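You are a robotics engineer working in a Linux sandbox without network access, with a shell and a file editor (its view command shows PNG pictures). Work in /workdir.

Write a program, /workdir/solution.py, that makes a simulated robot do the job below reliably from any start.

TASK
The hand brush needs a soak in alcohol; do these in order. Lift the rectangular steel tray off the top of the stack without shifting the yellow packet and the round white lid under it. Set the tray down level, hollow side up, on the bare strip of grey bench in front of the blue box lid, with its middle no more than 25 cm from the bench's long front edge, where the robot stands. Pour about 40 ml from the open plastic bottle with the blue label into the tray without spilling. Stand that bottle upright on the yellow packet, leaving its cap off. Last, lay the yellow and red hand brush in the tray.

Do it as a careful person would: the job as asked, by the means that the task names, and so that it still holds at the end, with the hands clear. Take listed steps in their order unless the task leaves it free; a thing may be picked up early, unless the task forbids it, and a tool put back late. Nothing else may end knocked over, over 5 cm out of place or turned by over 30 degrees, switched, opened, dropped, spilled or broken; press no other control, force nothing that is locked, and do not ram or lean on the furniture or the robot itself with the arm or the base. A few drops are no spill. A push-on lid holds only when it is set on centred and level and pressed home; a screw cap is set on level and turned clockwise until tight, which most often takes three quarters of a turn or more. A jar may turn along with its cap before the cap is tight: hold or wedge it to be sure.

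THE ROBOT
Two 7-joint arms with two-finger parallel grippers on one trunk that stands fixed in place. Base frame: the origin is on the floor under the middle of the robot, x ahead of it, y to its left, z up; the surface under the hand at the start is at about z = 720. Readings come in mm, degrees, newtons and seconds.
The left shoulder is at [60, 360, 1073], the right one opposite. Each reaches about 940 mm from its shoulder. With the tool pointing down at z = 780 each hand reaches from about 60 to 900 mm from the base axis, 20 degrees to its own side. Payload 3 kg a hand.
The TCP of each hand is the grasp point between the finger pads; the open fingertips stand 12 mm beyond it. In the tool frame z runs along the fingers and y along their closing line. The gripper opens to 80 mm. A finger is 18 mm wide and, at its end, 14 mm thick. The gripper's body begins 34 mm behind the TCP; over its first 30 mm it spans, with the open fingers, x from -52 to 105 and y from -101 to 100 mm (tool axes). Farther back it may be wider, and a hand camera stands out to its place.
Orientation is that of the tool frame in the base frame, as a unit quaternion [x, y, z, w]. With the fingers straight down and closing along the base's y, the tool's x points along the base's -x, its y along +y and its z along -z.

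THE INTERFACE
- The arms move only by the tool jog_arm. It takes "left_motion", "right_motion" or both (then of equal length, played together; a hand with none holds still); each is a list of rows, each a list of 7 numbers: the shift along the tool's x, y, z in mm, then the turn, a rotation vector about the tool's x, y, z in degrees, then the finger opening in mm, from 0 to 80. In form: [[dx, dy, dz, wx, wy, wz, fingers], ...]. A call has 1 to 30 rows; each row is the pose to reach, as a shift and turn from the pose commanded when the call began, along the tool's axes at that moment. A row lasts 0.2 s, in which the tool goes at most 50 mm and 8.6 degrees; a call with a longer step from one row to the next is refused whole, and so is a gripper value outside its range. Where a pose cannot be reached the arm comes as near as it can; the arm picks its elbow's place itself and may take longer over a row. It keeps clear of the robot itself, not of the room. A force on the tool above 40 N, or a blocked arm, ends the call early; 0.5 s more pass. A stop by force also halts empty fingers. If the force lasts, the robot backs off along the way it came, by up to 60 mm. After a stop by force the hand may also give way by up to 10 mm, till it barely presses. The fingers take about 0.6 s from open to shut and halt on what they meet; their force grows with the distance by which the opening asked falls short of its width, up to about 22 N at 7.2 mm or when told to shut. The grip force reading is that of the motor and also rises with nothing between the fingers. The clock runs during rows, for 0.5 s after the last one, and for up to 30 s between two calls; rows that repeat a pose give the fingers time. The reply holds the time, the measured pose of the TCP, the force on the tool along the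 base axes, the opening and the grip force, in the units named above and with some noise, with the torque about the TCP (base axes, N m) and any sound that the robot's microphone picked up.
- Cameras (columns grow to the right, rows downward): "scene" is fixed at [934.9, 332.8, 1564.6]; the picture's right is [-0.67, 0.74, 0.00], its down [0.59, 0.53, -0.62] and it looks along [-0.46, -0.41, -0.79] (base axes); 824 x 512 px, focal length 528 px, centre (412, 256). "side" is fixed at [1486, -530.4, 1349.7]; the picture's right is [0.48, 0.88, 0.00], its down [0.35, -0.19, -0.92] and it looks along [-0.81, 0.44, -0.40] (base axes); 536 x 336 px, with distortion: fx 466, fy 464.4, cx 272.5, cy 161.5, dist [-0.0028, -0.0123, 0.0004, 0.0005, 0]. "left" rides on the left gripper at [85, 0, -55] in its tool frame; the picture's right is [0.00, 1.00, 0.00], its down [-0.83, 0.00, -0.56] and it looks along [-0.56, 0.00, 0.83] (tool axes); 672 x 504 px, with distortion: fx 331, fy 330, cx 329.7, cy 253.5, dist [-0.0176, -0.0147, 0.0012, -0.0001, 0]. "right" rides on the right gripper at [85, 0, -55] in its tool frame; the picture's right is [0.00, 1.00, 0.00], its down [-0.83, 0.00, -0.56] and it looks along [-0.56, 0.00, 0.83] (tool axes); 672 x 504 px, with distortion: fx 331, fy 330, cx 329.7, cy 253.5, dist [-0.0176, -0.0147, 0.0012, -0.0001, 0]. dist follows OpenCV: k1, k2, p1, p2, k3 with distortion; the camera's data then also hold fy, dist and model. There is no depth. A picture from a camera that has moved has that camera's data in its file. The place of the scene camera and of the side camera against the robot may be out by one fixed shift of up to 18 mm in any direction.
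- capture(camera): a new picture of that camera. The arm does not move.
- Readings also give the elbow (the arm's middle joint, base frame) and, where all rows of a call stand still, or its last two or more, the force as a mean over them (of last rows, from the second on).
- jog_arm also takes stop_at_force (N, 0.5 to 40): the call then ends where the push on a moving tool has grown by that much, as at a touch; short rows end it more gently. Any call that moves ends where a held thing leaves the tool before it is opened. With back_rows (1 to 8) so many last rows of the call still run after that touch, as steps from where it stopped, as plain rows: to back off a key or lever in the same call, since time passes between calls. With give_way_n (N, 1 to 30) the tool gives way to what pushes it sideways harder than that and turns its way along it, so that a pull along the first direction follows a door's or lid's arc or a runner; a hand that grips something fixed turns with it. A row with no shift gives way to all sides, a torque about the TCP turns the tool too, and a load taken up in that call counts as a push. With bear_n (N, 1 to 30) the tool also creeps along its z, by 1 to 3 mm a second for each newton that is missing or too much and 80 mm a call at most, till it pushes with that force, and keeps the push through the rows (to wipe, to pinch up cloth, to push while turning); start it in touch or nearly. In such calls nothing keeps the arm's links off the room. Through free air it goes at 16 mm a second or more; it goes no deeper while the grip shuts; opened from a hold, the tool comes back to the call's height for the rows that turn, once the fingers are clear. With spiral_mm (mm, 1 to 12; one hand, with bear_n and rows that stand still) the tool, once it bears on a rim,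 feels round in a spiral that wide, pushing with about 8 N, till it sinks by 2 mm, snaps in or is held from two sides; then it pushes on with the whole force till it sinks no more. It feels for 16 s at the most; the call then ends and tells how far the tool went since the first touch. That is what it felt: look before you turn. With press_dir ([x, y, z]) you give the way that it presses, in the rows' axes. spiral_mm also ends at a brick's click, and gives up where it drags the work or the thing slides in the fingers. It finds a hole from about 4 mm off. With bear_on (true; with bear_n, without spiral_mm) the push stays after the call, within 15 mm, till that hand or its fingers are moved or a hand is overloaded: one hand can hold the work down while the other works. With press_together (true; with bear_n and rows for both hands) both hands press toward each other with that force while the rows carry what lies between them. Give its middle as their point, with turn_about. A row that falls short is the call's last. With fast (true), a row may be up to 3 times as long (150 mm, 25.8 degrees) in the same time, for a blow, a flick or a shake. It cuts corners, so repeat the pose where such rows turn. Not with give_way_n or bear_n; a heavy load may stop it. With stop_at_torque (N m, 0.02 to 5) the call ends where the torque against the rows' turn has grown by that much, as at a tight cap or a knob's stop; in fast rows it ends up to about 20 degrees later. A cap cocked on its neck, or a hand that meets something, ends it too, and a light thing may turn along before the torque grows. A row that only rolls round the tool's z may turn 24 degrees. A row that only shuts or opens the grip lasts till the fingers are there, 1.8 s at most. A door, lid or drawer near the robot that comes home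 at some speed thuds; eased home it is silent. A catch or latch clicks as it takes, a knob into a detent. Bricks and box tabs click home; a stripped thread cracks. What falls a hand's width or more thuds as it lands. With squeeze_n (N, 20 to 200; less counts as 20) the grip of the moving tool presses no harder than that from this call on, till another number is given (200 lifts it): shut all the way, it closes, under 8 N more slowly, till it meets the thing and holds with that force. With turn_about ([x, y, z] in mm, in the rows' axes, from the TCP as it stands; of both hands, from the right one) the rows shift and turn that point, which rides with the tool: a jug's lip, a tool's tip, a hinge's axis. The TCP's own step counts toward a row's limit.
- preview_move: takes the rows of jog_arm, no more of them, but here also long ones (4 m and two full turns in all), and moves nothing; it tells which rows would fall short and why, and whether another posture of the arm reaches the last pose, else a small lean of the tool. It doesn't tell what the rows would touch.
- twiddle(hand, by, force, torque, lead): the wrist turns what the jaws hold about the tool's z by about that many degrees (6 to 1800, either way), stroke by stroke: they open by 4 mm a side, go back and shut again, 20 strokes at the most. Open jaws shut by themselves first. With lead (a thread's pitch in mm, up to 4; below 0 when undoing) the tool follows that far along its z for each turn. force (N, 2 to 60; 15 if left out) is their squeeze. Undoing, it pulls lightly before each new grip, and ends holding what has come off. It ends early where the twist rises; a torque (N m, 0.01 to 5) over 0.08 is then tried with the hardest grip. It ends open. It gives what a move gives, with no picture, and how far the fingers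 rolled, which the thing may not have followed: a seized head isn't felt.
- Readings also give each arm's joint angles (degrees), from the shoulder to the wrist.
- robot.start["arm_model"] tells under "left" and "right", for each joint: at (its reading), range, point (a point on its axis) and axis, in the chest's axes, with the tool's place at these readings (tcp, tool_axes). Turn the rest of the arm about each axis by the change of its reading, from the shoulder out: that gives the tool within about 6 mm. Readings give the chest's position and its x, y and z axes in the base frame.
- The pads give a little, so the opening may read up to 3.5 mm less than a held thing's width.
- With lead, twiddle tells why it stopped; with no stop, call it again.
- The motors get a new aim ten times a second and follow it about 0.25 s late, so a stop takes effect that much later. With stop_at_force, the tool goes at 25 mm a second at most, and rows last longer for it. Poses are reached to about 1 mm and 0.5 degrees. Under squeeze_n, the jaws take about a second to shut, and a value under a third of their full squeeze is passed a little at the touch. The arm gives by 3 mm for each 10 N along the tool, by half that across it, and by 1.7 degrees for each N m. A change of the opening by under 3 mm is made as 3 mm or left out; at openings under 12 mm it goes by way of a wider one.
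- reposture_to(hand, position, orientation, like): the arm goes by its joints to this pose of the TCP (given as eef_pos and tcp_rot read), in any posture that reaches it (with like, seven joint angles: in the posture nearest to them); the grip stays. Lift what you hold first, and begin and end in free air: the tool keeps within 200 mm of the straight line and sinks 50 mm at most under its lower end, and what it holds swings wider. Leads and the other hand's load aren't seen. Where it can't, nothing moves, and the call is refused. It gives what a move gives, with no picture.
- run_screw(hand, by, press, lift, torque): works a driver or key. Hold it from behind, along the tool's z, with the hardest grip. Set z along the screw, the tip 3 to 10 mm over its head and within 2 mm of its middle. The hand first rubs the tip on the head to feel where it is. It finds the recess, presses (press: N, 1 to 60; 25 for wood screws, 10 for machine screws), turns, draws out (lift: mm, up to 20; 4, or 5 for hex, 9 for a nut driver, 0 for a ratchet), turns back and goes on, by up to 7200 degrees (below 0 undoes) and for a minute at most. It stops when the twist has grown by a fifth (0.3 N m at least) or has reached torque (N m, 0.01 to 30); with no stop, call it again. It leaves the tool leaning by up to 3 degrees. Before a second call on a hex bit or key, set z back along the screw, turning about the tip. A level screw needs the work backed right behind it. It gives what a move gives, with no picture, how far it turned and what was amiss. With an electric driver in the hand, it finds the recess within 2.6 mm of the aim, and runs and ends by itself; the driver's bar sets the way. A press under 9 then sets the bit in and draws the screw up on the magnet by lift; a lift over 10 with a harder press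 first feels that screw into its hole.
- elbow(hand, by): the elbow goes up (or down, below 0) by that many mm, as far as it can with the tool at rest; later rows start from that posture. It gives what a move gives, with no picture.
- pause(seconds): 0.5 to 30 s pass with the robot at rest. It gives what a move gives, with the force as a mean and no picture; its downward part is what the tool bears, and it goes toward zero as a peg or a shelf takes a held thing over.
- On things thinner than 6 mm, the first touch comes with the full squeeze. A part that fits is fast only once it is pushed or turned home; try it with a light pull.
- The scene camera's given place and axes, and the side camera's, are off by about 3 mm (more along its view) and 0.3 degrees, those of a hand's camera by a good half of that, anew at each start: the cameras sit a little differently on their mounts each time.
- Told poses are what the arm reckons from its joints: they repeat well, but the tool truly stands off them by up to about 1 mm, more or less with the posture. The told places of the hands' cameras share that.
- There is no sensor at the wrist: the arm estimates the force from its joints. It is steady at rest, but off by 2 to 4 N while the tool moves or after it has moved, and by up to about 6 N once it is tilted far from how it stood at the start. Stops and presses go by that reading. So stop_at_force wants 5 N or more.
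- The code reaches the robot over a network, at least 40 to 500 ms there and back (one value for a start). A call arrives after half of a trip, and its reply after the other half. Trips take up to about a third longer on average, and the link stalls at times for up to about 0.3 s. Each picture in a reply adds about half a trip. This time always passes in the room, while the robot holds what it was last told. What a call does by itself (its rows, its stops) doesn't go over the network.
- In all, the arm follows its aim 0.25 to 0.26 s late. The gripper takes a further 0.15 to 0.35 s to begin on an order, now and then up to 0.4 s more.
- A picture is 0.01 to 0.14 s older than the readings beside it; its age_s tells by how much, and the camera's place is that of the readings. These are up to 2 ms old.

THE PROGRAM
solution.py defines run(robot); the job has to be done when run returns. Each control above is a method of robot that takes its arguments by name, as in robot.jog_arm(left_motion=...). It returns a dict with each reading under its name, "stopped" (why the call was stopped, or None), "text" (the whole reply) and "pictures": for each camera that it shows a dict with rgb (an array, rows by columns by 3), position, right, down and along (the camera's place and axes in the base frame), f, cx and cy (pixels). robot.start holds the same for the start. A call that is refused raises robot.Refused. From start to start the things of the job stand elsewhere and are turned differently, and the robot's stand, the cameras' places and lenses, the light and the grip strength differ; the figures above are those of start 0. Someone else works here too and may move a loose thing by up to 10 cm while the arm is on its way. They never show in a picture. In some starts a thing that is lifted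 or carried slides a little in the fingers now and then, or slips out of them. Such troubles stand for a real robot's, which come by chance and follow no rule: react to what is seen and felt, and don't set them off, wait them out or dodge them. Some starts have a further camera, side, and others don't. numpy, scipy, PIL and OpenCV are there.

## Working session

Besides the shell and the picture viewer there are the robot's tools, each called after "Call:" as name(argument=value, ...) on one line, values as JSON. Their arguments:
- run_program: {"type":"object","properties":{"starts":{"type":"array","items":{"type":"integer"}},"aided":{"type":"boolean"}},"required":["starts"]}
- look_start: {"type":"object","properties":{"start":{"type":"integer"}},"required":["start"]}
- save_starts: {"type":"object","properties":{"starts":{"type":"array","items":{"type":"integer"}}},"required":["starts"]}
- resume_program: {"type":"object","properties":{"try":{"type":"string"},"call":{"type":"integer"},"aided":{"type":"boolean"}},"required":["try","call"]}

Start 0 reads:
time: 0.0
left_eef_pos: [514.4, 272.3, 1065.8]
left_tcp_rot: [0.001, 1.0, 0.001, 0.001]
left_wrist_force: [0.0, 0.0, 0.0]
left_torque: [0.0, 0.0, 0.0]
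left_gripper_width: 80.1
left_gripper_force: 0.1
left_joint angles: [5.4, -14.2, 5.3, 135.1, 1.4, 59.0, 9.7]
left_elbow: [61.1, 351.9, 1399.0]
right_eef_pos: [607.7, -298.3, 1080.1]
right_tcp_rot: [0.0, 1.0, 0.0, 0.0]
right_wrist_force: [0.0, 0.0, 0.0]
right_torque: [0.0, 0.0, 0.0]
right_gripper_width: 80.1
right_gripper_force: 0.1
right_joint angles: [5.6, 0.2, 0.8, 116.9, 0.0, 62.9, 6.4]
right_elbow: [143.0, -351.1, 1389.1]
chest position: [-0.0, 0.4, 1073.2]
chest axes: [[1.0, -0.0002, 0.0], [0.0002, 1.0, 0.0], [0.0, 0.0, 1.0]]
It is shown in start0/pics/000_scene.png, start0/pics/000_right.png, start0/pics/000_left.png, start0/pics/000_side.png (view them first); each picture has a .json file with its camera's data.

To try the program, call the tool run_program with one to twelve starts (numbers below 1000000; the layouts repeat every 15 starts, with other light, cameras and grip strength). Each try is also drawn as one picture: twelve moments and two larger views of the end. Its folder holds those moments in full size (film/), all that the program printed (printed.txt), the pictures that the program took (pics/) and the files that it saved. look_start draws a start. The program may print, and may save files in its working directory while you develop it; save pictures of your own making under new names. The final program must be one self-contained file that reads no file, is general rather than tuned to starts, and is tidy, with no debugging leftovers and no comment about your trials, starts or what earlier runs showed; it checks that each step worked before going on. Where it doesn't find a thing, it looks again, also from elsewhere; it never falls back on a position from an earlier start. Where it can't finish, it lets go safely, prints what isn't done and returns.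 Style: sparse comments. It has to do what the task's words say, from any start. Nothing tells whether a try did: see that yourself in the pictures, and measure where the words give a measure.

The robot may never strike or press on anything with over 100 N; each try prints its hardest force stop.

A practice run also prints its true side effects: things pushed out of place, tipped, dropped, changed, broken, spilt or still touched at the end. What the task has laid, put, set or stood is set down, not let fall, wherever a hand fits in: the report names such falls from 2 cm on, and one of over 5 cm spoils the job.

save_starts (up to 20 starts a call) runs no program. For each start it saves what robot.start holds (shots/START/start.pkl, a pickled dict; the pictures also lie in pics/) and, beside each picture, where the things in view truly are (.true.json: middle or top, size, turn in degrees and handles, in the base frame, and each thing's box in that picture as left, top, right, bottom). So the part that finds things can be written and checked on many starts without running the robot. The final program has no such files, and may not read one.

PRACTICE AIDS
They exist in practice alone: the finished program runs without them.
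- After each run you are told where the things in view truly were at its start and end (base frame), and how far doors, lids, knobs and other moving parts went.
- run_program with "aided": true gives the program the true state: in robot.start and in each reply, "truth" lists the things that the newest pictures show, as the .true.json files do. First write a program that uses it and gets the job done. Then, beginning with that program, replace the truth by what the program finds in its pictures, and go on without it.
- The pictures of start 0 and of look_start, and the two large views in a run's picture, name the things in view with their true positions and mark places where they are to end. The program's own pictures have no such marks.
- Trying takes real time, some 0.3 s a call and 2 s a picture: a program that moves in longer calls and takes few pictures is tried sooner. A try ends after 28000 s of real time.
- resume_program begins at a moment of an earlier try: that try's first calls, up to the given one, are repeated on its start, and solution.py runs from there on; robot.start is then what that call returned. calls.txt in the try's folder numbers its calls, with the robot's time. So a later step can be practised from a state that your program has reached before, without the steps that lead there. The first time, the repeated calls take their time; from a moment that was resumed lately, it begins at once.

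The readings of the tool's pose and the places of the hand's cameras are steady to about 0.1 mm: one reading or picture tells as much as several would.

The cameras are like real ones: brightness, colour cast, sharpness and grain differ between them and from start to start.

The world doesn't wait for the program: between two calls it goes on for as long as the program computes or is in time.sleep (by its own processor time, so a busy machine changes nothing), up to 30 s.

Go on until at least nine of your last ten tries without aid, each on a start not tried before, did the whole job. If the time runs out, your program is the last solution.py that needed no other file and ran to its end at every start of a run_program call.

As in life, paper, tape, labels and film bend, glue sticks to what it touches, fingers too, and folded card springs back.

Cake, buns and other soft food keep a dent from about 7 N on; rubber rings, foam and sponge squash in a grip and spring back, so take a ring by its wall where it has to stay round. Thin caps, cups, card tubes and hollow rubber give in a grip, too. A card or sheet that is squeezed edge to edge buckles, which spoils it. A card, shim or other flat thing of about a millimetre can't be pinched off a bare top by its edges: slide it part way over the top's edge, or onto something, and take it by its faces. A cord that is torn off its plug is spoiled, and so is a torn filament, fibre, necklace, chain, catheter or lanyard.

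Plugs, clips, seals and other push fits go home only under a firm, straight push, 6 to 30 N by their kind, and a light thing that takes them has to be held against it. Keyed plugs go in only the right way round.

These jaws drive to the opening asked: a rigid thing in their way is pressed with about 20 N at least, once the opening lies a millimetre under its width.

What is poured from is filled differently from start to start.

```bash
cd /workdir; ls -laR . | head -50; cat start0/pics/*.json; nproc; free -g; python3 -c "import cv2, numpy, scipy; print(cv2.__version__, numpy.__version__, scipy.__version__)"; pip list 2>/dev/null
```

```text
.:
total 16
drwxr-xr-x  4 agent agent 4096 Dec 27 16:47 .
drwxr-xr-x 22 root  root  4096 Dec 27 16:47 ..
drwxr-xr-x  2 agent agent 4096 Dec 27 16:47 pics
drwxr-xr-x  3 agent agent 4096 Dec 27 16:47 start0

./pics:
total 8
drwxr-xr-x 2 agent agent 4096 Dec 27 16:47 .
drwxr-xr-x 4 agent agent 4096 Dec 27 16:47 ..

./start0:
total 12
drwxr-xr-x 3 agent agent 4096 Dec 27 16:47 .
drwxr-xr-x 4 agent agent 4096 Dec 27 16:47 ..
drwxr-xr-x 2 agent agent 4096 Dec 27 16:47 pics

./start0/pics:
total 1776
drwxr-xr-x 2 agent agent   4096 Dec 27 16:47 .
drwxr-xr-x 3 agent agent   4096 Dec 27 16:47 ..
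-rw-r--r-- 1 agent agent    274 Jan  1  1970 000_left.json
-rw-r--r-- 1 agent agent 486769 Jan  1  1970 000_left.png
-rw-r--r-- 1 agent agent    274 Jan  1  1970 000_right.json
-rw-r--r-- 1 agent agent 379811 Jan  1  1970 000_right.png
-rw-r--r-- 1 agent agent    192 Jan  1  1970 000_scene.json
-rw-r--r-- 1 agent agent 649546 Jan  1  1970 000_scene.png
-rw-r--r-- 1 agent agent    275 Jan  1  1970 000_side.json
-rw-r--r-- 1 agent agent 271271 Jan  1  1970 000_side.png
{"position": [428.8, 272.3, 1120.1], "right": [-0.0003, 1.0, 0.0009], "down": [0.8259, -0.0003, 0.5638], "along": [0.5638, 0.0009, -0.8259], "f": 331.0, "cx": 329.7, "cy": 253.5, "fy": 330.0, "dist": [-0.0176, -0.0147, 0.0012, -0.0001, 0], "model": "radial", "age_s": 0.034}{"position": [521.9, -297.5, 1135.2], "right": [-0.0021, 1.0, -0.0001], "down": [0.8267, 0.0018, 0.5627], "along": [0.5627, 0.0011, -0.8267], "f": 331.0, "cx": 329.7, "cy": 253.5, "fy": 330.0, "dist": [-0.0176, -0.0147, 0.0012, -0.0001, 0], "model": "radial", "age_s": 0.04}{"position": [934.9, 332.8, 1564.6], "right": [-0.668, 0.7442, 0.0], "down": [0.5857, 0.5257, -0.617], "along": [-0.4591, -0.4121, -0.787], "f": 527.7, "cx": 412.0, "cy": 256.0, "age_s": 0.02}{"position": [1486.0, -530.4, 1349.7], "right": [0.4755, 0.8797, 0.0], "down": [0.3525, -0.1905, -0.9162], "along": [-0.806, 0.4356, -0.4007], "f": 466.0, "cx": 272.5, "cy": 161.5, "fy": 464.4, "dist": [-0.0028, -0.0123, 0.0004, 0.0005, 0], "model": "radial", "age_s": 0.026}2
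               total        used        free      shared  buff/cache   available
Mem:               3           0           3           0           0           3
Swap:              0           0           0
4.12.0 2.3.5 1.16.1
```

View /workdir/start0/pics/000_scene.png

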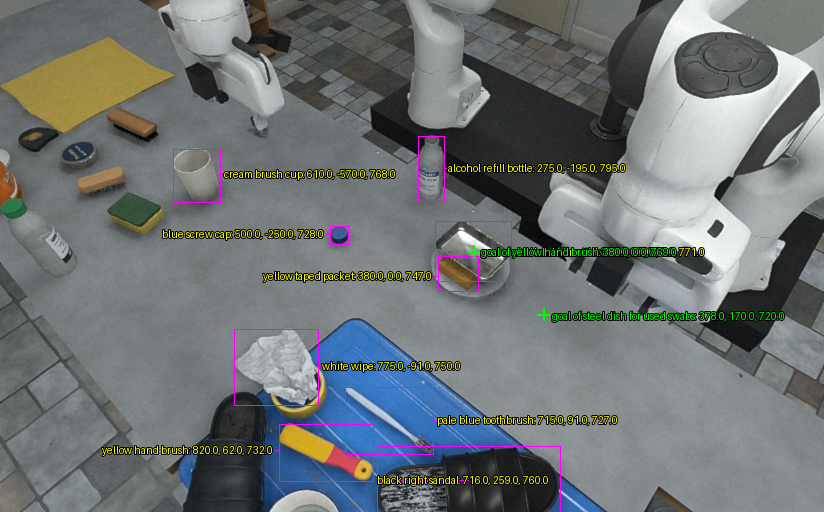

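View /workdir/start0/pics/000_right.png

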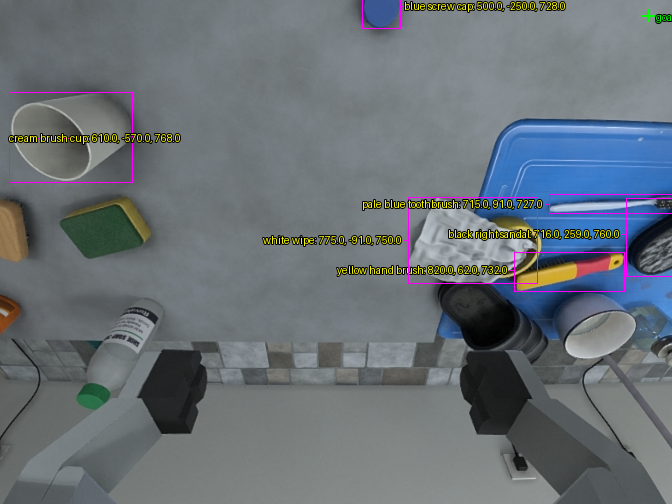

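View /workdir/start0/pics/000_left.png

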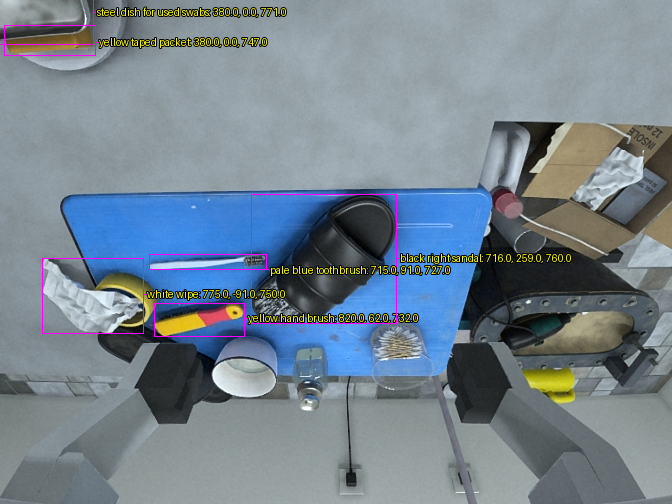

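View /workdir/start0/pics/000_side.png

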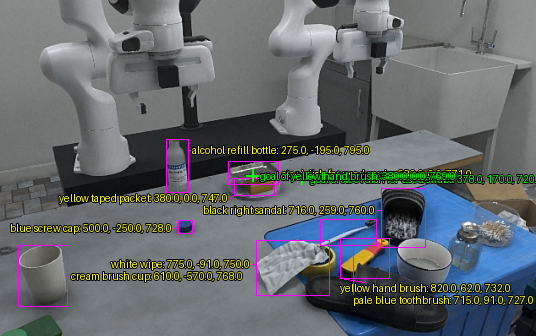

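Call:
save_starts(starts=[0,1,2,3,4,5,6,7,8,9,10,11,12,13,14,15,16,17,18,19])

```text
shots/0: start.pkl, pics/000_scene.true.json, pics/000_right.true.json, pics/000_left.true.json, pics/000_side.true.json
shots/1: start.pkl, pics/000_scene.true.json, pics/000_right.true.json, pics/000_left.true.json, pics/000_side.true.json
shots/2: start.pkl, pics/000_scene.true.json, pics/000_right.true.json, pics/000_left.true.json, pics/000_side.true.json
shots/3: start.pkl, pics/000_scene.true.json, pics/000_right.true.json, pics/000_left.true.json, pics/000_side.true.json
shots/4: start.pkl, pics/000_scene.true.json, pics/000_right.true.json, pics/000_left.true.json, pics/000_side.true.json
shots/5: start.pkl, pics/000_scene.true.json, pics/000_right.true.json, pics/000_left.true.json, pics/000_side.true.json
shots/6: start.pkl, pics/000_scene.true.json, pics/000_right.true.json, pics/000_left.true.json, pics/000_side.true.json
shots/7: start.pkl, pics/000_scene.true.json, pics/000_right.true.json, pics/000_left.true.json, pics/000_side.true.json
shots/8: start.pkl, pics/000_scene.true.json, pics/000_right.true.json, pics/000_left.true.json, pics/000_side.true.json
shots/9: start.pkl, pics/000_scene.true.json, pics/000_right.true.json, pics/000_left.true.json, pics/000_side.true.json
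shots/10: start.pkl, pics/000_scene.true.json, pics/000_right.true.json, pics/000_left.true.json, pics/000_side.true.json
shots/11: start.pkl, pics/000_scene.true.json, pics/000_right.true.json, pics/000_left.true.json, pics/000_side.true.json
shots/12: start.pkl, pics/000_scene.true.json, pics/000_right.true.json, pics/000_left.true.json, pics/000_side.true.json
shots/13: start.pkl, pics/000_scene.true.json, pics/000_right.true.json, pics/000_left.true.json, pics/000_side.true.json
shots/14: start.pkl, pics/000_scene.true.json, pics/000_right.true.json, pics/000_left.true.json, pics/000_side.true.json
shots/15: start.pkl, pics/000_scene.true.json, pics/000_right.true.json, pics/000_left.true.json, pics/000_side.true.json
shots/16: start.pkl, pics/000_scene.true.json, pics/000_right.true.json, pics/000_left.true.json, pics/000_side.true.json
shots/17: start.pkl, pics/000_scene.true.json, pics/000_right.true.json, pics/000_left.true.json, pics/000_side.true.json
shots/18: start.pkl, pics/000_scene.true.json, pics/000_right.true.json, pics/000_left.true.json, pics/000_side.true.json
shots/19: start.pkl, pics/000_scene.true.json, pics/000_right.true.json, pics/000_left.true.json, pics/000_side.true.json
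```

```bash
cd /workdir; ls -R shots/0; cat shots/0/pics/000_scene.true.json; echo; python3 -c "
import pickle
d=pickle.load(open('shots/0/start.pkl','rb'))
for k,v in d.items():
    if k=='pictures':
        for c,p in v.items(): print(c,{a:(b if a!='rgb' else b.shape) for a,b in p.items()})
    else: print(k,':',v)
"
```

```text
shots/0:
pics
start.pkl

shots/0/pics:
000_left.json
000_left.png
000_left.true.json
000_right.json
000_right.png
000_right.true.json
000_scene.json
000_scene.png
000_scene.true.json
000_side.json
000_side.png
000_side.true.json
{"time_s": 0.0, "things": [{"name": "steel dish for used swabs", "centre": [380.0, 0.0, 771.0], "size": [130.0, 90.0, 18.0], "yaw": -90.0, "tilt": 0, "foot_top_z": [762.0, 780.0], "box": [435, 221, 511, 281]}, {"name": "bench front", "top": [378.0, 170.0, 720.0], "size": [1280.0, 260.0], "yaw": -90.0}, {"name": "alcohol refill bottle", "centre": [275.0, -195.0, 795.0], "size": [54.0, 53.0, 150.0], "yaw": 88.0, "tilt": 0, "foot_top_z": [720.0, 870.0], "box": [418, 136, 444, 201]}, {"name": "yellow taped packet", "centre": [380.0, 0.0, 747.0], "size": [75.0, 115.0, 30.0], "yaw": -90.0, "tilt": 0, "foot_top_z": [732.0, 762.0], "box": [438, 256, 478, 291]}, {"name": "yellow hand brush", "centre": [820.0, 62.0, 732.0], "size": [155.0, 32.0, 24.0], "yaw": -73.0, "tilt": 0, "foot_top_z": [720.0, 744.0], "box": [279, 424, 373, 481]}, {"name": "blue screw cap", "centre": [500.0, -250.0, 728.0], "size": [35.0, 35.0, 17.0], "yaw": -90.0, "tilt": 0, "foot_top_z": [720.0, 737.0], "box": [330, 226, 348, 244]}, {"name": "black right sandal", "centre": [716.0, 259.0, 760.0], "size": [270.0, 108.0, 79.0], "yaw": 136.0, "tilt": 0, "foot_top_z": [720.0, 799.0], "box": [377, 446, 560, 512]}, {"name": "cream brush cup", "centre": [610.0,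 -570.0, 768.0], "size": [76.0, 74.0, 95.0], "yaw": -90.0, "tilt": 0, "foot_top_z": [720.0, 815.0], "box": [173, 149, 220, 202]}, {"name": "white wipe", "centre": [775.0, -91.0, 750.0], "corners": [[805.0, -38.0, 745.0], [765.0, -16.0, 748.0], [708.0, -155.0, 721.0], [822.0, -179.0, 720.0]], "top_z": 772.0, "own_corners": [[769.0, -13.0, 747.0], [708.0, -155.0, 721.0], [822.0, -179.0, 720.0], [794.0, -19.0, 744.0]], "lies_open": 0.58, "box": [234, 329, 318, 405]}, {"name": "pale blue toothbrush", "centre": [715.0, 91.0, 727.0], "size": [177.0, 12.0, 15.0], "yaw": 95.0, "tilt": 0, "foot_top_z": [720.0, 735.0], "box": [345, 387, 433, 454]}]}
stopped : None
text : time: 0.0
left_eef_pos: [514.4, 272.3, 1065.8]
left_tcp_rot: [0.001, 1.0, 0.001, 0.001]
left_wrist_force: [0.0, 0.0, 0.0]
left_torque: [0.0, 0.0, 0.0]
left_gripper_width: 80.1
left_gripper_force: 0.1
left_joint angles: [5.4, -14.2, 5.3, 135.1, 1.4, 59.0, 9.7]
left_elbow: [61.1, 351.9, 1399.0]
right_eef_pos: [607.7, -298.3, 1080.1]
right_tcp_rot: [0.0, 1.0, 0.0, 0.0]
right_wrist_force: [0.0, 0.0, 0.0]
right_torque: [0.0, 0.0, 0.0]
right_gripper_width: 80.1
right_gripper_force: 0.1
right_joint angles: [5.6, 0.2, 0.8, 116.9, 0.0, 62.9, 6.4]
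right_elbow: [143.0, -351.1, 1389.1]
chest position: [-0.0, 0.4, 1073.2]
chest axes: [[1.0, -0.0002, 0.0], [0.0002, 1.0, 0.0], [0.0, 0.0, 1.0]]
time : 0.0
left_eef_pos : [514.4, 272.3, 1065.8]
left_tcp_rot : [0.001, 1.0, 0.001, 0.001]
left_wrist_force : [0.0, 0.0, 0.0]
left_torque : [0.0, 0.0, 0.0]
left_gripper_width : 80.1
left_gripper_force : 0.1
left_joint angles : [5.4, -14.2, 5.3, 135.1, 1.4, 59.0, 9.7]
left_elbow : [61.1, 351.9, 1399.0]
right_eef_pos : [607.7, -298.3, 1080.1]
right_tcp_rot : [0.0, 1.0, 0.0, 0.0]
right_wrist_force : [0.0, 0.0, 0.0]
right_torque : [0.0, 0.0, 0.0]
right_gripper_width : 80.1
right_gripper_force : 0.1
right_joint angles : [5.6, 0.2, 0.8, 116.9, 0.0, 62.9, 6.4]
right_elbow : [143.0, -351.1, 1389.1]
chest position : [-0.0, 0.4, 1073.2]
chest axes : [[1.0, -0.0002, 0.0], [0.0002, 1.0, 0.0], [0.0, 0.0, 1.0]]
scene {'position': array([ 934.9,  332.8, 1564.6]), 'right': array([-0.668 ,  0.7442,  0.    ]), 'down': array([ 0.5857,  0.5257, -0.617 ]), 'along': array([-0.4591, -0.4121, -0.787 ]), 'f': 527.7, 'cx': 412.0, 'cy': 256.0, 'age_s': 0.02, 'rgb': (512, 824, 3)}
right {'position': array([ 521.9, -297.5, 1135.2]), 'right': array([-2.1e-03,  1.0e+00, -1.0e-04]), 'down': array([0.8267, 0.0018, 0.5627]), 'along': array([ 0.5627,  0.0011, -0.8267]), 'f': 331.0, 'cx': 329.7, 'cy': 253.5, 'fy': 330.0, 'dist': array([-0.0176, -0.0147,  0.0012, -0.0001,  0.    ]), 'model': 'radial', 'age_s': 0.04, 'rgb': (504, 672, 3)}
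left {'position': array([ 428.8,  272.3, 1120.1]), 'right': array([-3.e-04,  1.e+00,  9.e-04]), 'down': array([ 8.259e-01, -3.000e-04,  5.638e-01]), 'along': array([ 0.5638,  0.0009, -0.8259]), 'f': 331.0, 'cx': 329.7, 'cy': 253.5, 'fy': 330.0, 'dist': array([-0.0176, -0.0147,  0.0012, -0.0001,  0.    ]), 'model': 'radial', 'age_s': 0.034, 'rgb': (504, 672, 3)}
side {'position': array([1486. , -530.4, 1349.7]), 'right': array([0.4755, 0.8797, 0.    ]), 'down': array([ 0.3525, -0.1905, -0.9162]), 'along': array([-0.806 ,  0.4356, -0.4007]), 'f': 466.0, 'cx': 272.5, 'cy': 161.5, 'fy': 464.4, 'dist': array([-0.0028, -0.0123,  0.0004,  0.0005,  0.    ]), 'model': 'radial', 'age_s': 0.026, 'rgb': (336, 536, 3)}
arm_model : {'left': {'at': [5.37, -14.23, 5.31, 135.13, 1.44, 58.98, 9.66], 'range': [[-164.0, 164.0], [-99.0, 99.0], [-164.0, 164.0], [6.0, 174.0], [-164.0, 164.0], [-33.0, 179.0], [-209.0, 119.0]], 'point': [[60.0, 360.0, 0.0], [60.0, 360.0, 0.0], [-17.3, 367.3, 306.3], [61.2, 352.2, 326.5], [427.2, 287.2, 199.7], [427.2, 287.2, 199.7], [514.1, 272.4, 92.8]], 'axis': [[0.0, 0.0, -1.0], [0.0935, 0.9956, 0.0], [0.2448, -0.023, -0.9693], [0.1825, 0.9829, 0.0228], [-0.8453, 0.145, 0.5143], [0.1698, 0.9855, 0.0013], [-0.0015, -0.001, 1.0]], 'slides': [False, False, False, False, False, False, False], 'tcp': [514.3, 272.5, -7.2], 'tool_axes': [[-1.0, 0.0021, -0.0015], [0.0021, 1.0, 0.001], [0.0015, 0.001, -1.0]]}, 'right': {'at': [5.62, 0.22, 0.81, 116.88, 0.0, 62.91, 6.44], 'range': [[-164.0, 164.0], [-99.0, 99.0], [-164.0, 164.0], [6.0, 174.0], [-164.0, 164.0], [-33.0, 179.0], [-209.0, 119.0]], 'point': [[60.0, -360.0, 0.0], [60.0, -360.0, 0.0], [61.2, -359.9, 316.0], [143.2, -350.6, 315.7], [520.2, -308.2, 214.2], [520.2, -308.2, 214.2], [607.7, -298.3, 107.2]], 'axis':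 [[0.0, 0.0, 1.0], [-0.0979, 0.9952, 0.0], [0.0038, 0.0004, 1.0], [-0.112, 0.9937, 0.0001], [0.8847, 0.0997, -0.4554], [-0.1119, 0.9937, 0.0001], [-0.0001, 0.0001, -1.0]], 'slides': [False, False, False, False, False, False, False], 'tcp': [607.6, -298.3, 7.2], 'tool_axes': [[-1.0, 0.0003, 0.0001], [0.0003, 1.0, 0.0001], [-0.0001, 0.0001, -1.0]]}}
```

```bash
cd /workdir; python3 -c "
import json,glob,pickle
import numpy as np
np.set_printoptions(precision=2,suppress=True)
for s in range(20):
    d=pickle.load(open(f'shots/{s}/start.pkl','rb'))
    print('==',s,d['left_eef_pos'],d['right_eef_pos'],d['chest position'],list(d['pictures']), d['pictures']['scene']['position'],d['pictures']['scene']['along'],d['pictures']['scene']['f'], d['pictures']['left']['f'])
    T={}
    for f in glob.glob(f'shots/{s}/pics/*.true.json'):
        for t in json.load(open(f))['things']: T[t['name']]=t
    for n,t in sorted(T.items()):
        print('   ',n,t.get('centre',t.get('top')),t.get('size'),t.get('yaw'),t.get('tilt'),t.get('foot_top_z'))
"
```

```text
== 0 [514.4, 272.3, 1065.8] [607.7, -298.3, 1080.1] [-0.0, 0.4, 1073.2] ['scene', 'right', 'left', 'side'] [ 934.9  332.8 1564.6] [-0.46 -0.41 -0.79] 527.7 331.0
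    alcohol refill bottle [275.0, -195.0, 795.0] [54.0, 53.0, 150.0] 88.0 0 [720.0, 870.0]
    bench front [378.0, 170.0, 720.0] [1280.0, 260.0] -90.0 None None
    black right sandal [716.0, 259.0, 760.0] [270.0, 108.0, 79.0] 136.0 0 [720.0, 799.0]
    blue screw cap [500.0, -250.0, 728.0] [35.0, 35.0, 17.0] -90.0 0 [720.0, 737.0]
    cream brush cup [610.0, -570.0, 768.0] [76.0, 74.0, 95.0] -90.0 0 [720.0, 815.0]
    pale blue toothbrush [715.0, 91.0, 727.0] [177.0, 12.0, 15.0] 95.0 0 [720.0, 735.0]
    steel dish for used swabs [380.0, 0.0, 771.0] [130.0, 90.0, 18.0] -90.0 0 [762.0, 780.0]
    white wipe [775.0, -91.0, 750.0] None None None None
    yellow hand brush [820.0, 62.0, 732.0] [155.0, 32.0, 24.0] -73.0 0 [720.0, 744.0]
    yellow taped packet [380.0, 0.0, 747.0] [75.0, 115.0, 30.0] -90.0 0 [732.0, 762.0]
== 1 [440.1, 289.4, 1103.3] [552.2, -134.7, 1050.3] [-0.1, -0.2, 1072.9] ['scene', 'right', 'left', 'side'] [1024.3  410.6 1542.7] [-0.55 -0.36 -0.75] 518.1 331.0
    alcohol refill bottle [386.0, -75.0, 795.0] [54.0, 53.0, 150.0] -88.0 0 [720.0, 870.0]
    bench front [428.0, 220.0, 720.0] [1280.0, 260.0] -90.0 None None
    blue screw cap [550.0, -200.0, 728.0] [35.0, 35.0, 17.0] -90.0 0 [720.0, 737.0]
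    steel dish for used swabs [430.0, 50.0, 771.0] [130.0, 90.0, 18.0] -90.0 0 [762.0, 780.0]
    white pail lid [430.0, 50.0, 726.0] [156.0, 156.0, 12.0] -90.0 0 [720.0, 732.0]
    white wipe [825.0, -41.0, 750.0] None None None None
    yellow hand brush [870.0, 112.0, 732.0] [155.0, 32.0, 24.0] -73.0 0 [720.0, 744.0]
    yellow tape roll [830.0, 2.0, 735.0] [88.0, 87.0, 30.0] -50.0 0 [720.0, 750.0]
    yellow taped packet [430.0, 50.0, 747.0] [75.0, 115.0, 30.0] -90.0 0 [732.0, 762.0]
== 2 [453.5, 272.6, 1090.5] [597.3, -227.0, 1089.8] [-0.1, -0.1, 1073.2] ['scene', 'right', 'left', 'side'] [ 940.3  780.2 1759.7] [-0.35 -0.58 -0.73] 703.4 331.0
    alcohol refill bottle [393.0, -254.0, 795.0] [54.0, 53.0, 150.0] 8.0 0 [720.0, 870.0]
    bench front [428.0, 220.0, 720.0] [1280.0, 260.0] -90.0 None None
    blue screw cap [550.0, -200.0, 728.0] [35.0, 35.0, 17.0] -90.0 0 [720.0, 737.0]
    cream brush cup [660.0, -520.0, 768.0] [76.0, 74.0, 95.0] -90.0 0 [720.0, 815.0]
    steel dish for used swabs [430.0, 50.0, 771.0] [130.0, 90.0, 18.0] -90.0 0 [762.0, 780.0]
    white pail lid [430.0, 50.0, 726.0] [156.0, 156.0, 12.0] -90.0 0 [720.0, 732.0]
    white wipe [825.0, -41.0, 750.0] None None None None
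    yellow hand brush [870.0, 112.0, 732.0] [155.0, 32.0, 24.0] -73.0 0 [720.0, 744.0]
    yellow taped packet [430.0, 50.0, 747.0] [75.0, 115.0, 30.0] -90.0 0 [732.0, 762.0]
== 3 [533.4, 185.7, 1026.4] [582.2, -293.6, 1017.4] [0.0, 0.1, 1073.0] ['scene', 'right', 'left', 'side'] [1163.6  -13.8 1520.1] [-0.69 -0.06 -0.72] 497.2 331.0
    alcohol refill bottle [483.0, -346.0, 795.0] [54.0, 53.0, 150.0] -1.0 0 [720.0, 870.0]
    bench front [378.0, 170.0, 720.0] [1280.0, 260.0] -90.0 None None
    black right sandal [716.0, 260.0, 760.0] [270.0, 108.0, 79.0] 136.0 0 [720.0, 799.0]
    blue screw cap [500.0, -250.0, 728.0] [35.0, 35.0, 17.0] -90.0 0 [720.0, 737.0]
    cream brush cup [610.0, -570.0, 768.0] [76.0, 74.0, 95.0] -90.0 0 [720.0, 815.0]
    pale blue toothbrush [715.0, 91.0, 727.0] [177.0, 12.0, 15.0] 95.0 0 [720.0, 735.0]
    steel dish for used swabs [380.0, 0.0, 771.0] [130.0, 90.0, 18.0] -90.0 0 [762.0, 780.0]
    white pail lid [380.0, 0.0, 726.0] [156.0, 156.0, 12.0] -90.0 0 [720.0, 732.0]
    white wipe [775.0, -91.0, 750.0] None None None None
    yellow hand brush [820.0, 62.0, 732.0] [155.0, 32.0, 24.0] -73.0 0 [720.0, 744.0]
    yellow tape roll [780.0, -48.0, 735.0] [88.0, 87.0, 30.0] -50.0 0 [720.0, 750.0]
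    yellow taped packet [380.0, 0.0, 747.0] [75.0, 115.0, 30.0] -90.0 0 [732.0, 762.0]
== 4 [627.0, 278.4, 1108.0] [657.2, -181.3, 1042.7] [-0.2, -0.2, 1073.0] ['scene', 'right', 'left', 'side'] [1187.5 -208.3 1373.5] [-0.75  0.28 -0.6 ] 530.8 331.0
    alcohol refill bottle [420.0, -232.0, 795.0] [54.0, 53.0, 150.0] 78.0 0 [720.0, 870.0]
    bench front [378.0, 220.0, 720.0] [1280.0, 260.0] -90.0 None None
    black right sandal [716.0, 309.0, 760.0] [270.0, 108.0, 79.0] 136.0 0 [720.0, 799.0]
    blue screw cap [500.0, -200.0, 728.0] [35.0, 35.0, 17.0] -90.0 0 [720.0, 737.0]
    cream brush cup [610.0, -520.0, 768.0] [76.0, 74.0, 95.0] -90.0 0 [720.0, 815.0]
    pale blue toothbrush [715.0, 141.0, 727.0] [177.0, 12.0, 15.0] 95.0 0 [720.0, 735.0]
    steel dish for used swabs [380.0, 50.0, 771.0] [130.0, 90.0, 18.0] -90.0 0 [762.0, 780.0]
    steel pump collar [930.0, 292.0, 768.0] [43.0, 43.0, 72.0] -81.0 0 [732.0, 804.0]
    steel pump dish [930.0, 292.0, 815.0] None None None None
    white wipe [775.0, -41.0, 750.0] None None None None
    yellow hand brush [820.0, 112.0, 732.0] [155.0, 32.0, 24.0] -73.0 0 [720.0, 744.0]
    yellow tape roll [780.0, 2.0, 735.0] [88.0, 87.0, 30.0] -50.0 0 [720.0, 750.0]
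    yellow taped packet [380.0, 50.0, 747.0] [75.0, 115.0, 30.0] -90.0 0 [732.0, 762.0]
== 5 [554.9, 180.0, 1024.2] [630.0, -286.5, 1019.6] [-0.2, -0.1, 1073.1] ['scene', 'right', 'left', 'side'] [1093.5  258.3 1499. ] [-0.6  -0.35 -0.72] 569.3 331.0
    alcohol refill bottle [402.0, -351.0, 795.0] [54.0, 53.0, 150.0] 105.0 0 [720.0, 870.0]
    bench front [378.0, 170.0, 720.0] [1280.0, 260.0] -90.0 None None
    black right sandal [716.0, 260.0, 760.0] [270.0, 108.0, 79.0] 136.0 0 [720.0, 799.0]
    blue screw cap [500.0, -250.0, 728.0] [35.0, 35.0, 17.0] -90.0 0 [720.0, 737.0]
    cream brush cup [610.0, -570.0, 768.0] [76.0, 74.0, 95.0] -90.0 0 [720.0, 815.0]
    pale blue toothbrush [715.0, 91.0, 727.0] [177.0, 12.0, 15.0] 95.0 0 [720.0, 735.0]
    sponge [750.0, -610.0, 736.0] None None None None
    steel dish for used swabs [380.0, 0.0, 771.0] [130.0, 90.0, 18.0] -90.0 0 [762.0, 780.0]
    steel pump collar [930.0, 242.0, 768.0] [43.0, 43.0, 72.0] -81.0 0 [732.0, 804.0]
    steel pump dish [930.0, 242.0, 815.0] None None None None
    white pail lid [380.0, 0.0, 726.0] [156.0, 156.0, 12.0] -90.0 0 [720.0, 732.0]
    white wipe [775.0, -91.0, 750.0] None None None None
    yellow hand brush [820.0, 62.0, 732.0] [155.0, 32.0, 24.0] -73.0 0 [720.0, 744.0]
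    yellow tape roll [780.0, -48.0, 735.0] [88.0, 87.0, 30.0] -50.0 0 [720.0, 750.0]
    yellow taped packet [380.0, 0.0, 747.0] [75.0, 115.0, 30.0] -90.0 0 [732.0, 762.0]
== 6 [488.8, 236.9, 1089.1] [508.1, -183.4, 1095.2] [0.1, 0.1, 1073.1] ['scene', 'right', 'left', 'side'] [ 901.1  576.8 1428.5] [-0.47 -0.61 -0.64] 613.2 331.0
    alcohol refill bottle [362.0, -130.0, 795.0] [54.0, 53.0, 150.0] 14.0 0 [720.0, 870.0]
    bench front [378.0, 170.0, 720.0] [1280.0, 260.0] -90.0 None None
    black right sandal [716.0, 259.0, 760.0] [270.0, 108.0, 79.0] 136.0 0 [720.0, 799.0]
    blue screw cap [500.0, -250.0, 728.0] [35.0, 35.0, 17.0] -90.0 0 [720.0, 737.0]
    pale blue toothbrush [715.0, 91.0, 727.0] [177.0, 12.0, 15.0] 95.0 0 [720.0, 735.0]
    steel dish for used swabs [380.0, 0.0, 771.0] [130.0, 90.0, 18.0] -90.0 0 [762.0, 780.0]
    white pail lid [380.0, 0.0, 726.0] [156.0, 156.0, 12.0] -90.0 0 [720.0, 732.0]
    white wipe [775.0, -91.0, 750.0] None None None None
    yellow hand brush [820.0, 62.0, 732.0] [155.0, 32.0, 24.0] -73.0 0 [720.0, 744.0]
    yellow taped packet [380.0, 0.0, 747.0] [75.0, 115.0, 30.0] -90.0 0 [732.0, 762.0]
== 7 [523.2, 194.3, 1053.9] [627.4, -239.7, 1061.3] [0.1, -0.1, 1073.0] ['scene', 'right', 'left', 'side'] [1380.4 -275.5 1689.6] [-0.71  0.22 -0.67] 696.5 331.0
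    alcohol refill bottle [504.0, -39.0, 795.0] [54.0, 53.0, 150.0] -101.0 0 [720.0, 870.0]
    bench front [378.0, 170.0, 720.0] [1280.0, 260.0] -90.0 None None
    black right sandal [716.0, 259.0, 760.0] [270.0, 108.0, 79.0] 136.0 0 [720.0, 799.0]
    blue screw cap [500.0, -250.0, 728.0] [35.0, 35.0, 17.0] -90.0 0 [720.0, 737.0]
    cream brush cup [610.0, -570.0, 768.0] [76.0, 74.0, 95.0] -90.0 0 [720.0, 815.0]
    pale blue toothbrush [715.0, 91.0, 727.0] [177.0, 12.0, 15.0] 95.0 0 [720.0, 735.0]
    steel dish for used swabs [380.0, 0.0, 771.0] [130.0, 90.0, 18.0] -90.0 0 [762.0, 780.0]
    white pail lid [380.0, 0.0, 726.0] [156.0, 156.0, 12.0] -90.0 0 [720.0, 732.0]
    white wipe [775.0, -91.0, 750.0] None None None None
    yellow hand brush [820.0, 62.0, 732.0] [155.0, 32.0, 24.0] -73.0 0 [720.0, 744.0]
    yellow tape roll [780.0, -48.0, 735.0] [88.0, 87.0, 30.0] -50.0 0 [720.0, 750.0]
    yellow taped packet [380.0, 0.0, 747.0] [75.0, 115.0, 30.0] -90.0 0 [732.0, 762.0]
== 8 [492.6, 238.4, 1019.7] [594.4, -194.9, 1105.4] [0.1, 0.0, 1072.9] ['scene', 'right', 'left', 'side'] [1221.2 -192.7 1447.6] [-0.73  0.2  -0.65] 517.8 331.0
    alcohol refill bottle [383.0, -257.0, 795.0] [54.0, 53.0, 150.0] 8.0 0 [720.0, 870.0]
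    bench front [428.0, 220.0, 720.0] [1280.0, 260.0] -90.0 None None
    black right sandal [766.0, 309.0, 760.0] [270.0, 108.0, 79.0] 136.0 0 [720.0, 799.0]
    blue screw cap [550.0, -200.0, 728.0] [35.0, 35.0, 17.0] -90.0 0 [720.0, 737.0]
    pale blue toothbrush [765.0, 141.0, 727.0] [177.0, 12.0, 15.0] 95.0 0 [720.0, 735.0]
    steel dish for used swabs [430.0, 50.0, 771.0] [130.0, 90.0, 18.0] -90.0 0 [762.0, 780.0]
    white pail lid [430.0, 50.0, 726.0] [156.0, 156.0, 12.0] -90.0 0 [720.0, 732.0]
    yellow hand brush [870.0, 112.0, 732.0] [155.0, 32.0, 24.0] -73.0 0 [720.0, 744.0]
    yellow taped packet [430.0, 50.0, 747.0] [75.0, 115.0, 30.0] -90.0 0 [732.0, 762.0]
== 9 [558.6, 285.5, 1081.5] [582.5, -181.3, 1110.4] [-0.0, -0.1, 1073.0] ['scene', 'right', 'left', 'side'] [1126.3 -314.3 1510.1] [-0.64  0.31 -0.7 ] 535.7 331.0
    alcohol refill bottle [387.0, -306.0, 795.0] [54.0, 53.0, 150.0] 5.0 0 [720.0, 870.0]
    bench front [428.0, 220.0, 720.0] [1280.0, 260.0] -90.0 None None
    black right sandal [766.0, 309.0, 760.0] [270.0, 108.0, 79.0] 136.0 0 [720.0, 799.0]
    blue screw cap [550.0, -200.0, 728.0] [35.0, 35.0, 17.0] -90.0 0 [720.0, 737.0]
    pale blue toothbrush [765.0, 141.0, 727.0] [177.0, 12.0, 15.0] 95.0 0 [720.0, 735.0]
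    steel dish for used swabs [430.0, 50.0, 771.0] [130.0, 90.0, 18.0] -90.0 0 [762.0, 780.0]
    white pail lid [430.0, 50.0, 726.0] [156.0, 156.0, 12.0] -90.0 0 [720.0, 732.0]
    yellow hand brush [870.0, 112.0, 732.0] [155.0, 32.0, 24.0] -73.0 0 [720.0, 744.0]
    yellow taped packet [430.0, 50.0, 747.0] [75.0, 115.0, 30.0] -90.0 0 [732.0, 762.0]
== 10 [541.7, 240.5, 1015.7] [463.8, -263.6, 1077.5] [0.0, -0.1, 1073.1] ['scene', 'right', 'left', 'side'] [1413.9 -436.2 1689.9] [-0.72  0.28 -0.63] 703.4 331.0
    alcohol refill bottle [469.0, -382.0, 795.0] [54.0, 53.0, 150.0] -85.0 0 [720.0, 870.0]
    bench front [378.0, 170.0, 720.0] [1280.0, 260.0] -90.0 None None
    black right sandal [716.0, 260.0, 760.0] [270.0, 108.0, 79.0] 136.0 0 [720.0, 799.0]
    blue screw cap [500.0, -250.0, 728.0] [35.0, 35.0, 17.0] -90.0 0 [720.0, 737.0]
    cotton swab [867.0, 384.0, 741.0] [73.0, 5.0, 5.0] -66.0 4 [737.0, 744.0]
    pale blue toothbrush [715.0, 91.0, 727.0] [177.0, 12.0, 15.0] 95.0 0 [720.0, 735.0]
    steel dish for used swabs [380.0, 0.0, 771.0] [130.0, 90.0, 18.0] -90.0 0 [762.0, 780.0]
    steel pump collar [930.0, 242.0, 768.0] [43.0, 43.0, 72.0] -81.0 0 [732.0, 804.0]
    steel pump dish [930.0, 242.0, 815.0] None None None None
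    white pail lid [380.0, 0.0, 726.0] [156.0, 156.0, 12.0] -90.0 0 [720.0, 732.0]
    yellow hand brush [820.0, 62.0, 732.0] [155.0, 32.0, 24.0] -73.0 0 [720.0, 744.0]
    yellow taped packet [380.0, 0.0, 747.0] [75.0, 115.0, 30.0] -90.0 0 [732.0, 762.0]
== 11 [481.0, 216.7, 1033.7] [550.7, -207.9, 1102.9] [-0.1, 0.1, 1073.0] ['scene', 'right', 'left', 'side'] [1208.6 -229.9 1444. ] [-0.75  0.16 -0.64] 529.3 331.0
    alcohol refill bottle [287.0, -350.0, 795.0] [54.0, 53.0, 150.0] 156.0 0 [720.0, 870.0]
    bench front [378.0, 170.0, 720.0] [1280.0, 260.0] -90.0 None None
    black right sandal [716.0, 259.0, 760.0] [270.0, 108.0, 79.0] 136.0 0 [720.0, 799.0]
    blue screw cap [500.0, -250.0, 728.0] [35.0, 35.0, 17.0] -90.0 0 [720.0, 737.0]
    pale blue toothbrush [715.0, 91.0, 727.0] [177.0, 12.0, 15.0] 95.0 0 [720.0, 735.0]
    steel dish for used swabs [380.0, 0.0, 771.0] [130.0, 90.0, 18.0] -90.0 0 [762.0, 780.0]
    white pail lid [380.0, 0.0, 726.0] [156.0, 156.0, 12.0] -90.0 0 [720.0, 732.0]
    white wipe [775.0, -91.0, 750.0] None None None None
    yellow hand brush [820.0, 62.0, 732.0] [155.0, 32.0, 24.0] -73.0 0 [720.0, 744.0]
    yellow taped packet [380.0, 0.0, 747.0] [75.0, 115.0, 30.0] -90.0 0 [732.0, 762.0]
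== 12 [651.7, 130.9, 1090.6] [543.9, -277.5, 1028.3] [-0.0, 0.2, 1072.9] ['scene', 'right', 'left', 'side'] [1072.3 -416.  1481.2] [-0.62  0.39 -0.68] 544.4 331.0
    alcohol refill bottle [348.0, -279.0, 795.0] [54.0, 53.0, 150.0] 98.0 0 [720.0, 870.0]
    bench front [378.0, 120.0, 720.0] [1280.0, 260.0] -90.0 None None
    black right sandal [716.0, 209.0, 760.0] [270.0, 108.0, 79.0] 136.0 0 [720.0, 799.0]
    blue screw cap [500.0, -300.0, 728.0] [35.0, 35.0, 17.0] -90.0 0 [720.0, 737.0]
    cream brush cup [610.0, -620.0, 768.0] [76.0, 74.0, 95.0] -90.0 0 [720.0, 815.0]
    glass pump bottle [930.0, 192.0, 760.0] [54.0, 54.0, 80.0] -81.0 0 [720.0, 800.0]
    pale blue toothbrush [715.0, 41.0, 727.0] [177.0, 12.0, 15.0] 95.0 0 [720.0, 735.0]
    steel dish for used swabs [380.0, -50.0, 771.0] [130.0, 90.0, 18.0] -90.0 0 [762.0, 780.0]
    steel pump collar [930.0, 192.0, 768.0] [43.0, 43.0, 72.0] -81.0 0 [732.0, 804.0]
    steel pump dish [930.0, 192.0, 815.0] None None None None
    white bowl [918.0, 80.0, 750.0] [110.0, 108.0, 59.0] -90.0 0 [720.0, 779.0]
    white pail lid [380.0, -50.0, 726.0] [156.0, 156.0, 12.0] -90.0 0 [720.0, 732.0]
    white wipe [775.0, -141.0, 750.0] None None None None
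    yellow hand brush [820.0, 12.0, 732.0] [155.0, 32.0, 24.0] -73.0 0 [720.0, 744.0]
    yellow tape roll [780.0, -98.0, 735.0] [88.0, 87.0, 30.0] -50.0 0 [720.0, 750.0]
    yellow taped packet [380.0, -50.0, 747.0] [75.0, 115.0, 30.0] -90.0 0 [732.0, 762.0]
== 13 [647.7, 169.6, 1106.6] [624.1, -285.2, 1080.0] [-0.1, 0.0, 1073.0] ['scene', 'right', 'left', 'side'] [1306.7 -364.2 1863.9] [-0.63  0.21 -0.75] 703.4 331.0
    alcohol refill bottle [346.0, -385.0, 795.0] [54.0, 53.0, 150.0] -36.0 0 [720.0, 870.0]
    bench front [378.0, 170.0, 720.0] [1280.0, 260.0] -90.0 None None
    black right sandal [716.0, 259.0, 760.0] [270.0, 108.0, 79.0] 136.0 0 [720.0, 799.0]
    blue screw cap [500.0, -250.0, 728.0] [35.0, 35.0, 17.0] -90.0 0 [720.0, 737.0]
    cream brush cup [610.0, -570.0, 768.0] [76.0, 74.0, 95.0] -90.0 0 [720.0, 815.0]
    pale blue toothbrush [715.0, 91.0, 727.0] [177.0, 12.0, 15.0] 95.0 0 [720.0, 735.0]
    steel dish for used swabs [380.0, 0.0, 771.0] [130.0, 90.0, 18.0] -90.0 0 [762.0, 780.0]
    steel pump collar [930.0, 242.0, 768.0] [43.0, 43.0, 72.0] -81.0 0 [732.0, 804.0]
    steel pump dish [930.0, 242.0, 815.0] None None None None
    white wipe [775.0, -91.0, 750.0] None None None None
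    yellow hand brush [820.0, 62.0, 732.0] [155.0, 32.0, 24.0] -73.0 0 [720.0, 744.0]
    yellow tape roll [780.0, -48.0, 735.0] [88.0, 87.0, 30.0] -50.0 0 [720.0, 750.0]
    yellow taped packet [380.0, 0.0, 747.0] [75.0, 115.0, 30.0] -90.0 0 [732.0, 762.0]
== 14 [516.4, 308.8, 1105.0] [657.9, -184.6, 1061.1] [-0.0, -0.1, 1073.1] ['scene', 'right', 'left', 'side'] [1200.4 -140.1 1409.7] [-0.76  0.16 -0.63] 514.4 331.0
    alcohol refill bottle [456.0, -298.0, 795.0] [54.0, 53.0, 150.0] 76.0 0 [720.0, 870.0]
    bench front [378.0, 220.0, 720.0] [1280.0, 260.0] -90.0 None None
    black right sandal [716.0, 310.0, 760.0] [270.0, 108.0, 79.0] 136.0 0 [720.0, 799.0]
    blue screw cap [500.0, -200.0, 728.0] [35.0, 35.0, 17.0] -90.0 0 [720.0, 737.0]
    steel dish for used swabs [380.0, 50.0, 771.0] [130.0, 90.0, 18.0] -90.0 0 [762.0, 780.0]
    white wipe [775.0, -41.0, 750.0] None None None None
    yellow hand brush [820.0, 112.0, 732.0] [155.0, 32.0, 24.0] -73.0 0 [720.0, 744.0]
    yellow tape roll [780.0, 2.0, 735.0] [88.0, 87.0, 30.0] -50.0 0 [720.0, 750.0]
    yellow taped packet [380.0, 50.0, 747.0] [75.0, 115.0, 30.0] -90.0 0 [732.0, 762.0]
== 15 [594.4, 269.6, 1103.0] [590.0, -234.5, 1054.2] [-0.1, 0.1, 1073.0] ['scene', 'right', 'left', 'side'] [1168.8  143.5 1423.8] [-0.74 -0.14 -0.65] 495.0 331.0
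    alcohol refill bottle [275.0, -195.0, 795.0] [54.0, 53.0, 150.0] 88.0 0 [720.0, 870.0]
    bench front [378.0, 170.0, 720.0] [1280.0, 260.0] -90.0 None None
    black right sandal [716.0, 259.0, 760.0] [270.0, 108.0, 79.0] 136.0 0 [720.0, 799.0]
    blue screw cap [500.0, -250.0, 728.0] [35.0, 35.0, 17.0] -90.0 0 [720.0, 737.0]
    cream brush cup [610.0, -570.0, 768.0] [76.0, 74.0, 95.0] -90.0 0 [720.0, 815.0]
    pale blue toothbrush [715.0, 91.0, 727.0] [177.0, 12.0, 15.0] 95.0 0 [720.0, 735.0]
    steel dish for used swabs [380.0, 0.0, 771.0] [130.0, 90.0, 18.0] -90.0 0 [762.0, 780.0]
    steel pump dish [930.0, 242.0, 815.0] None None None None
    white wipe [775.0, -91.0, 750.0] None None None None
    yellow hand brush [820.0, 62.0, 732.0] [155.0, 32.0, 24.0] -73.0 0 [720.0, 744.0]
    yellow tape roll [780.0, -48.0, 735.0] [88.0, 87.0, 30.0] -50.0 0 [720.0, 750.0]
    yellow taped packet [380.0, 0.0, 747.0] [75.0, 115.0, 30.0] -90.0 0 [732.0, 762.0]
== 16 [567.8, 375.7, 1021.6] [498.6, -142.1, 1120.8] [0.1, 0.2, 1073.0] ['scene', 'right', 'left', 'side'] [1034.5  604.3 1429. ] [-0.51 -0.6  -0.61] 602.0 331.0
    alcohol refill bottle [386.0, -75.0, 795.0] [54.0, 53.0, 150.0] -88.0 0 [720.0, 870.0]
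    bench front [428.0, 220.0, 720.0] [1280.0, 260.0] -90.0 None None
    black right sandal [766.0, 309.0, 760.0] [270.0, 108.0, 79.0] 136.0 0 [720.0, 799.0]
    blue screw cap [550.0, -200.0, 728.0] [35.0, 35.0, 17.0] -90.0 0 [720.0, 737.0]
    cotton swab [918.0, 439.0, 747.0] [73.0, 5.0, 5.0] -74.0 101 [740.0, 754.0]
    pale blue toothbrush [765.0, 141.0, 727.0] [177.0, 12.0, 15.0] 95.0 0 [720.0, 735.0]
    steel dish for used swabs [430.0, 50.0, 771.0] [130.0, 90.0, 18.0] -90.0 0 [762.0, 780.0]
    white pail lid [430.0, 50.0, 726.0] [156.0, 156.0, 12.0] -90.0 0 [720.0, 732.0]
    yellow hand brush [870.0, 112.0, 732.0] [155.0, 32.0, 24.0] -73.0 0 [720.0, 744.0]
    yellow taped packet [430.0, 50.0, 747.0] [75.0, 115.0, 30.0] -90.0 0 [732.0, 762.0]
== 17 [628.5, 308.9, 1062.0] [621.1, -186.2, 1116.3] [-0.0, -0.0, 1072.9] ['scene', 'right', 'left', 'side'] [1260.8  -80.  1377.7] [-0.78  0.14 -0.61] 507.4 331.0
    alcohol refill bottle [393.0, -254.0, 795.0] [54.0, 53.0, 150.0] 8.0 0 [720.0, 870.0]
    bench front [428.0, 220.0, 720.0] [1280.0, 260.0] -90.0 None None
    black right sandal [766.0, 309.0, 760.0] [270.0, 108.0, 79.0] 136.0 0 [720.0, 799.0]
    blue screw cap [550.0, -200.0, 728.0] [35.0, 35.0, 17.0] -90.0 0 [720.0, 737.0]
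    cotton swab [918.0, 439.0, 747.0] [73.0, 5.0, 5.0] -74.0 101 [740.0, 754.0]
    pale blue toothbrush [765.0, 141.0, 727.0] [177.0, 12.0, 15.0] 95.0 0 [720.0, 735.0]
    steel dish for used swabs [430.0, 50.0, 771.0] [130.0, 90.0, 18.0] -90.0 0 [762.0, 780.0]
    steel pump collar [980.0, 292.0, 768.0] [43.0, 43.0, 72.0] -81.0 0 [732.0, 804.0]
    steel pump dish [980.0, 292.0, 815.0] None None None None
    white wipe [825.0, -41.0, 750.0] None None None None
    yellow hand brush [870.0, 112.0, 732.0] [155.0, 32.0, 24.0] -73.0 0 [720.0, 744.0]
    yellow taped packet [430.0, 50.0, 747.0] [75.0, 115.0, 30.0] -90.0 0 [732.0, 762.0]
== 18 [571.4, 271.8, 1041.4] [577.6, -233.2, 1075.0] [0.1, 0.0, 1073.2] ['scene', 'right', 'left', 'side'] [1185.6 -299.2 1398.8] [-0.75  0.28 -0.6 ] 541.5 331.0
    alcohol refill bottle [483.0, -346.0, 795.0] [54.0, 53.0, 150.0] -1.0 0 [720.0, 870.0]
    bench front [378.0, 170.0, 720.0] [1280.0, 260.0] -90.0 None None
    black right sandal [716.0, 259.0, 760.0] [270.0, 108.0, 79.0] 136.0 0 [720.0, 799.0]
    blue screw cap [500.0, -250.0, 728.0] [35.0, 35.0, 17.0] -90.0 0 [720.0, 737.0]
    cotton swab [870.0, 394.0, 743.0] [73.0, 5.0, 5.0] -99.0 6 [740.0, 747.0]
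    pale blue toothbrush [715.0, 91.0, 727.0] [177.0, 12.0, 15.0] 95.0 0 [720.0, 735.0]
    steel dish for used swabs [380.0, 0.0, 771.0] [130.0, 90.0, 18.0] -90.0 0 [762.0, 780.0]
    steel pump collar [930.0, 242.0, 768.0] [43.0, 43.0, 72.0] -81.0 0 [732.0, 804.0]
    steel pump dish [930.0, 242.0, 815.0] None None None None
    white wipe [775.0, -91.0, 750.0] None None None None
    yellow hand brush [820.0, 62.0, 732.0] [155.0, 32.0, 24.0] -73.0 0 [720.0, 744.0]
    yellow tape roll [780.0, -48.0, 735.0] [88.0, 87.0, 30.0] -50.0 0 [720.0, 750.0]
    yellow taped packet [380.0, 0.0, 747.0] [75.0, 115.0, 30.0] -90.0 0 [732.0, 762.0]
== 19 [633.1, 272.1, 1048.2] [655.7, -186.3, 1074.7] [0.0, 0.0, 1073.1] ['scene', 'right', 'left', 'side'] [1276.2  264.4 1144.4] [-0.89 -0.29 -0.35] 580.1 331.0
    alcohol refill bottle [420.0, -232.0, 795.0] [54.0, 53.0, 150.0] 78.0 0 [720.0, 870.0]
    bench front [378.0, 220.0, 720.0] [1280.0, 260.0] -90.0 None None
    black right sandal [716.0, 309.0, 760.0] [270.0, 108.0, 79.0] 136.0 0 [720.0, 799.0]
    blue screw cap [500.0, -200.0, 728.0] [35.0, 35.0, 17.0] -90.0 0 [720.0, 737.0]
    cotton swab [865.0, 445.0, 743.0] [73.0, 5.0, 5.0] -99.0 7 [739.0, 747.0]
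    glass pump bottle [930.0, 292.0, 760.0] [54.0, 54.0, 80.0] -81.0 0 [720.0, 800.0]
    pale blue toothbrush [715.0, 141.0, 727.0] [177.0, 12.0, 15.0] 95.0 0 [720.0, 735.0]
    steel dish for used swabs [380.0, 50.0, 771.0] [130.0, 90.0, 18.0] -90.0 0 [762.0, 780.0]
    steel pump collar [930.0, 292.0, 768.0] [43.0, 43.0, 72.0] -81.0 0 [732.0, 804.0]
    steel pump dish [930.0, 292.0, 815.0] None None None None
    white wipe [775.0, -41.0, 750.0] None None None None
    yellow hand brush [820.0, 112.0, 732.0] [155.0, 32.0, 24.0] -73.0 0 [720.0, 744.0]
    yellow tape roll [780.0, 2.0, 735.0] [88.0, 87.0, 30.0] -50.0 0 [720.0, 750.0]
    yellow taped packet [380.0, 50.0, 747.0] [75.0, 115.0, 30.0] -90.0 0 [732.0, 762.0]
```

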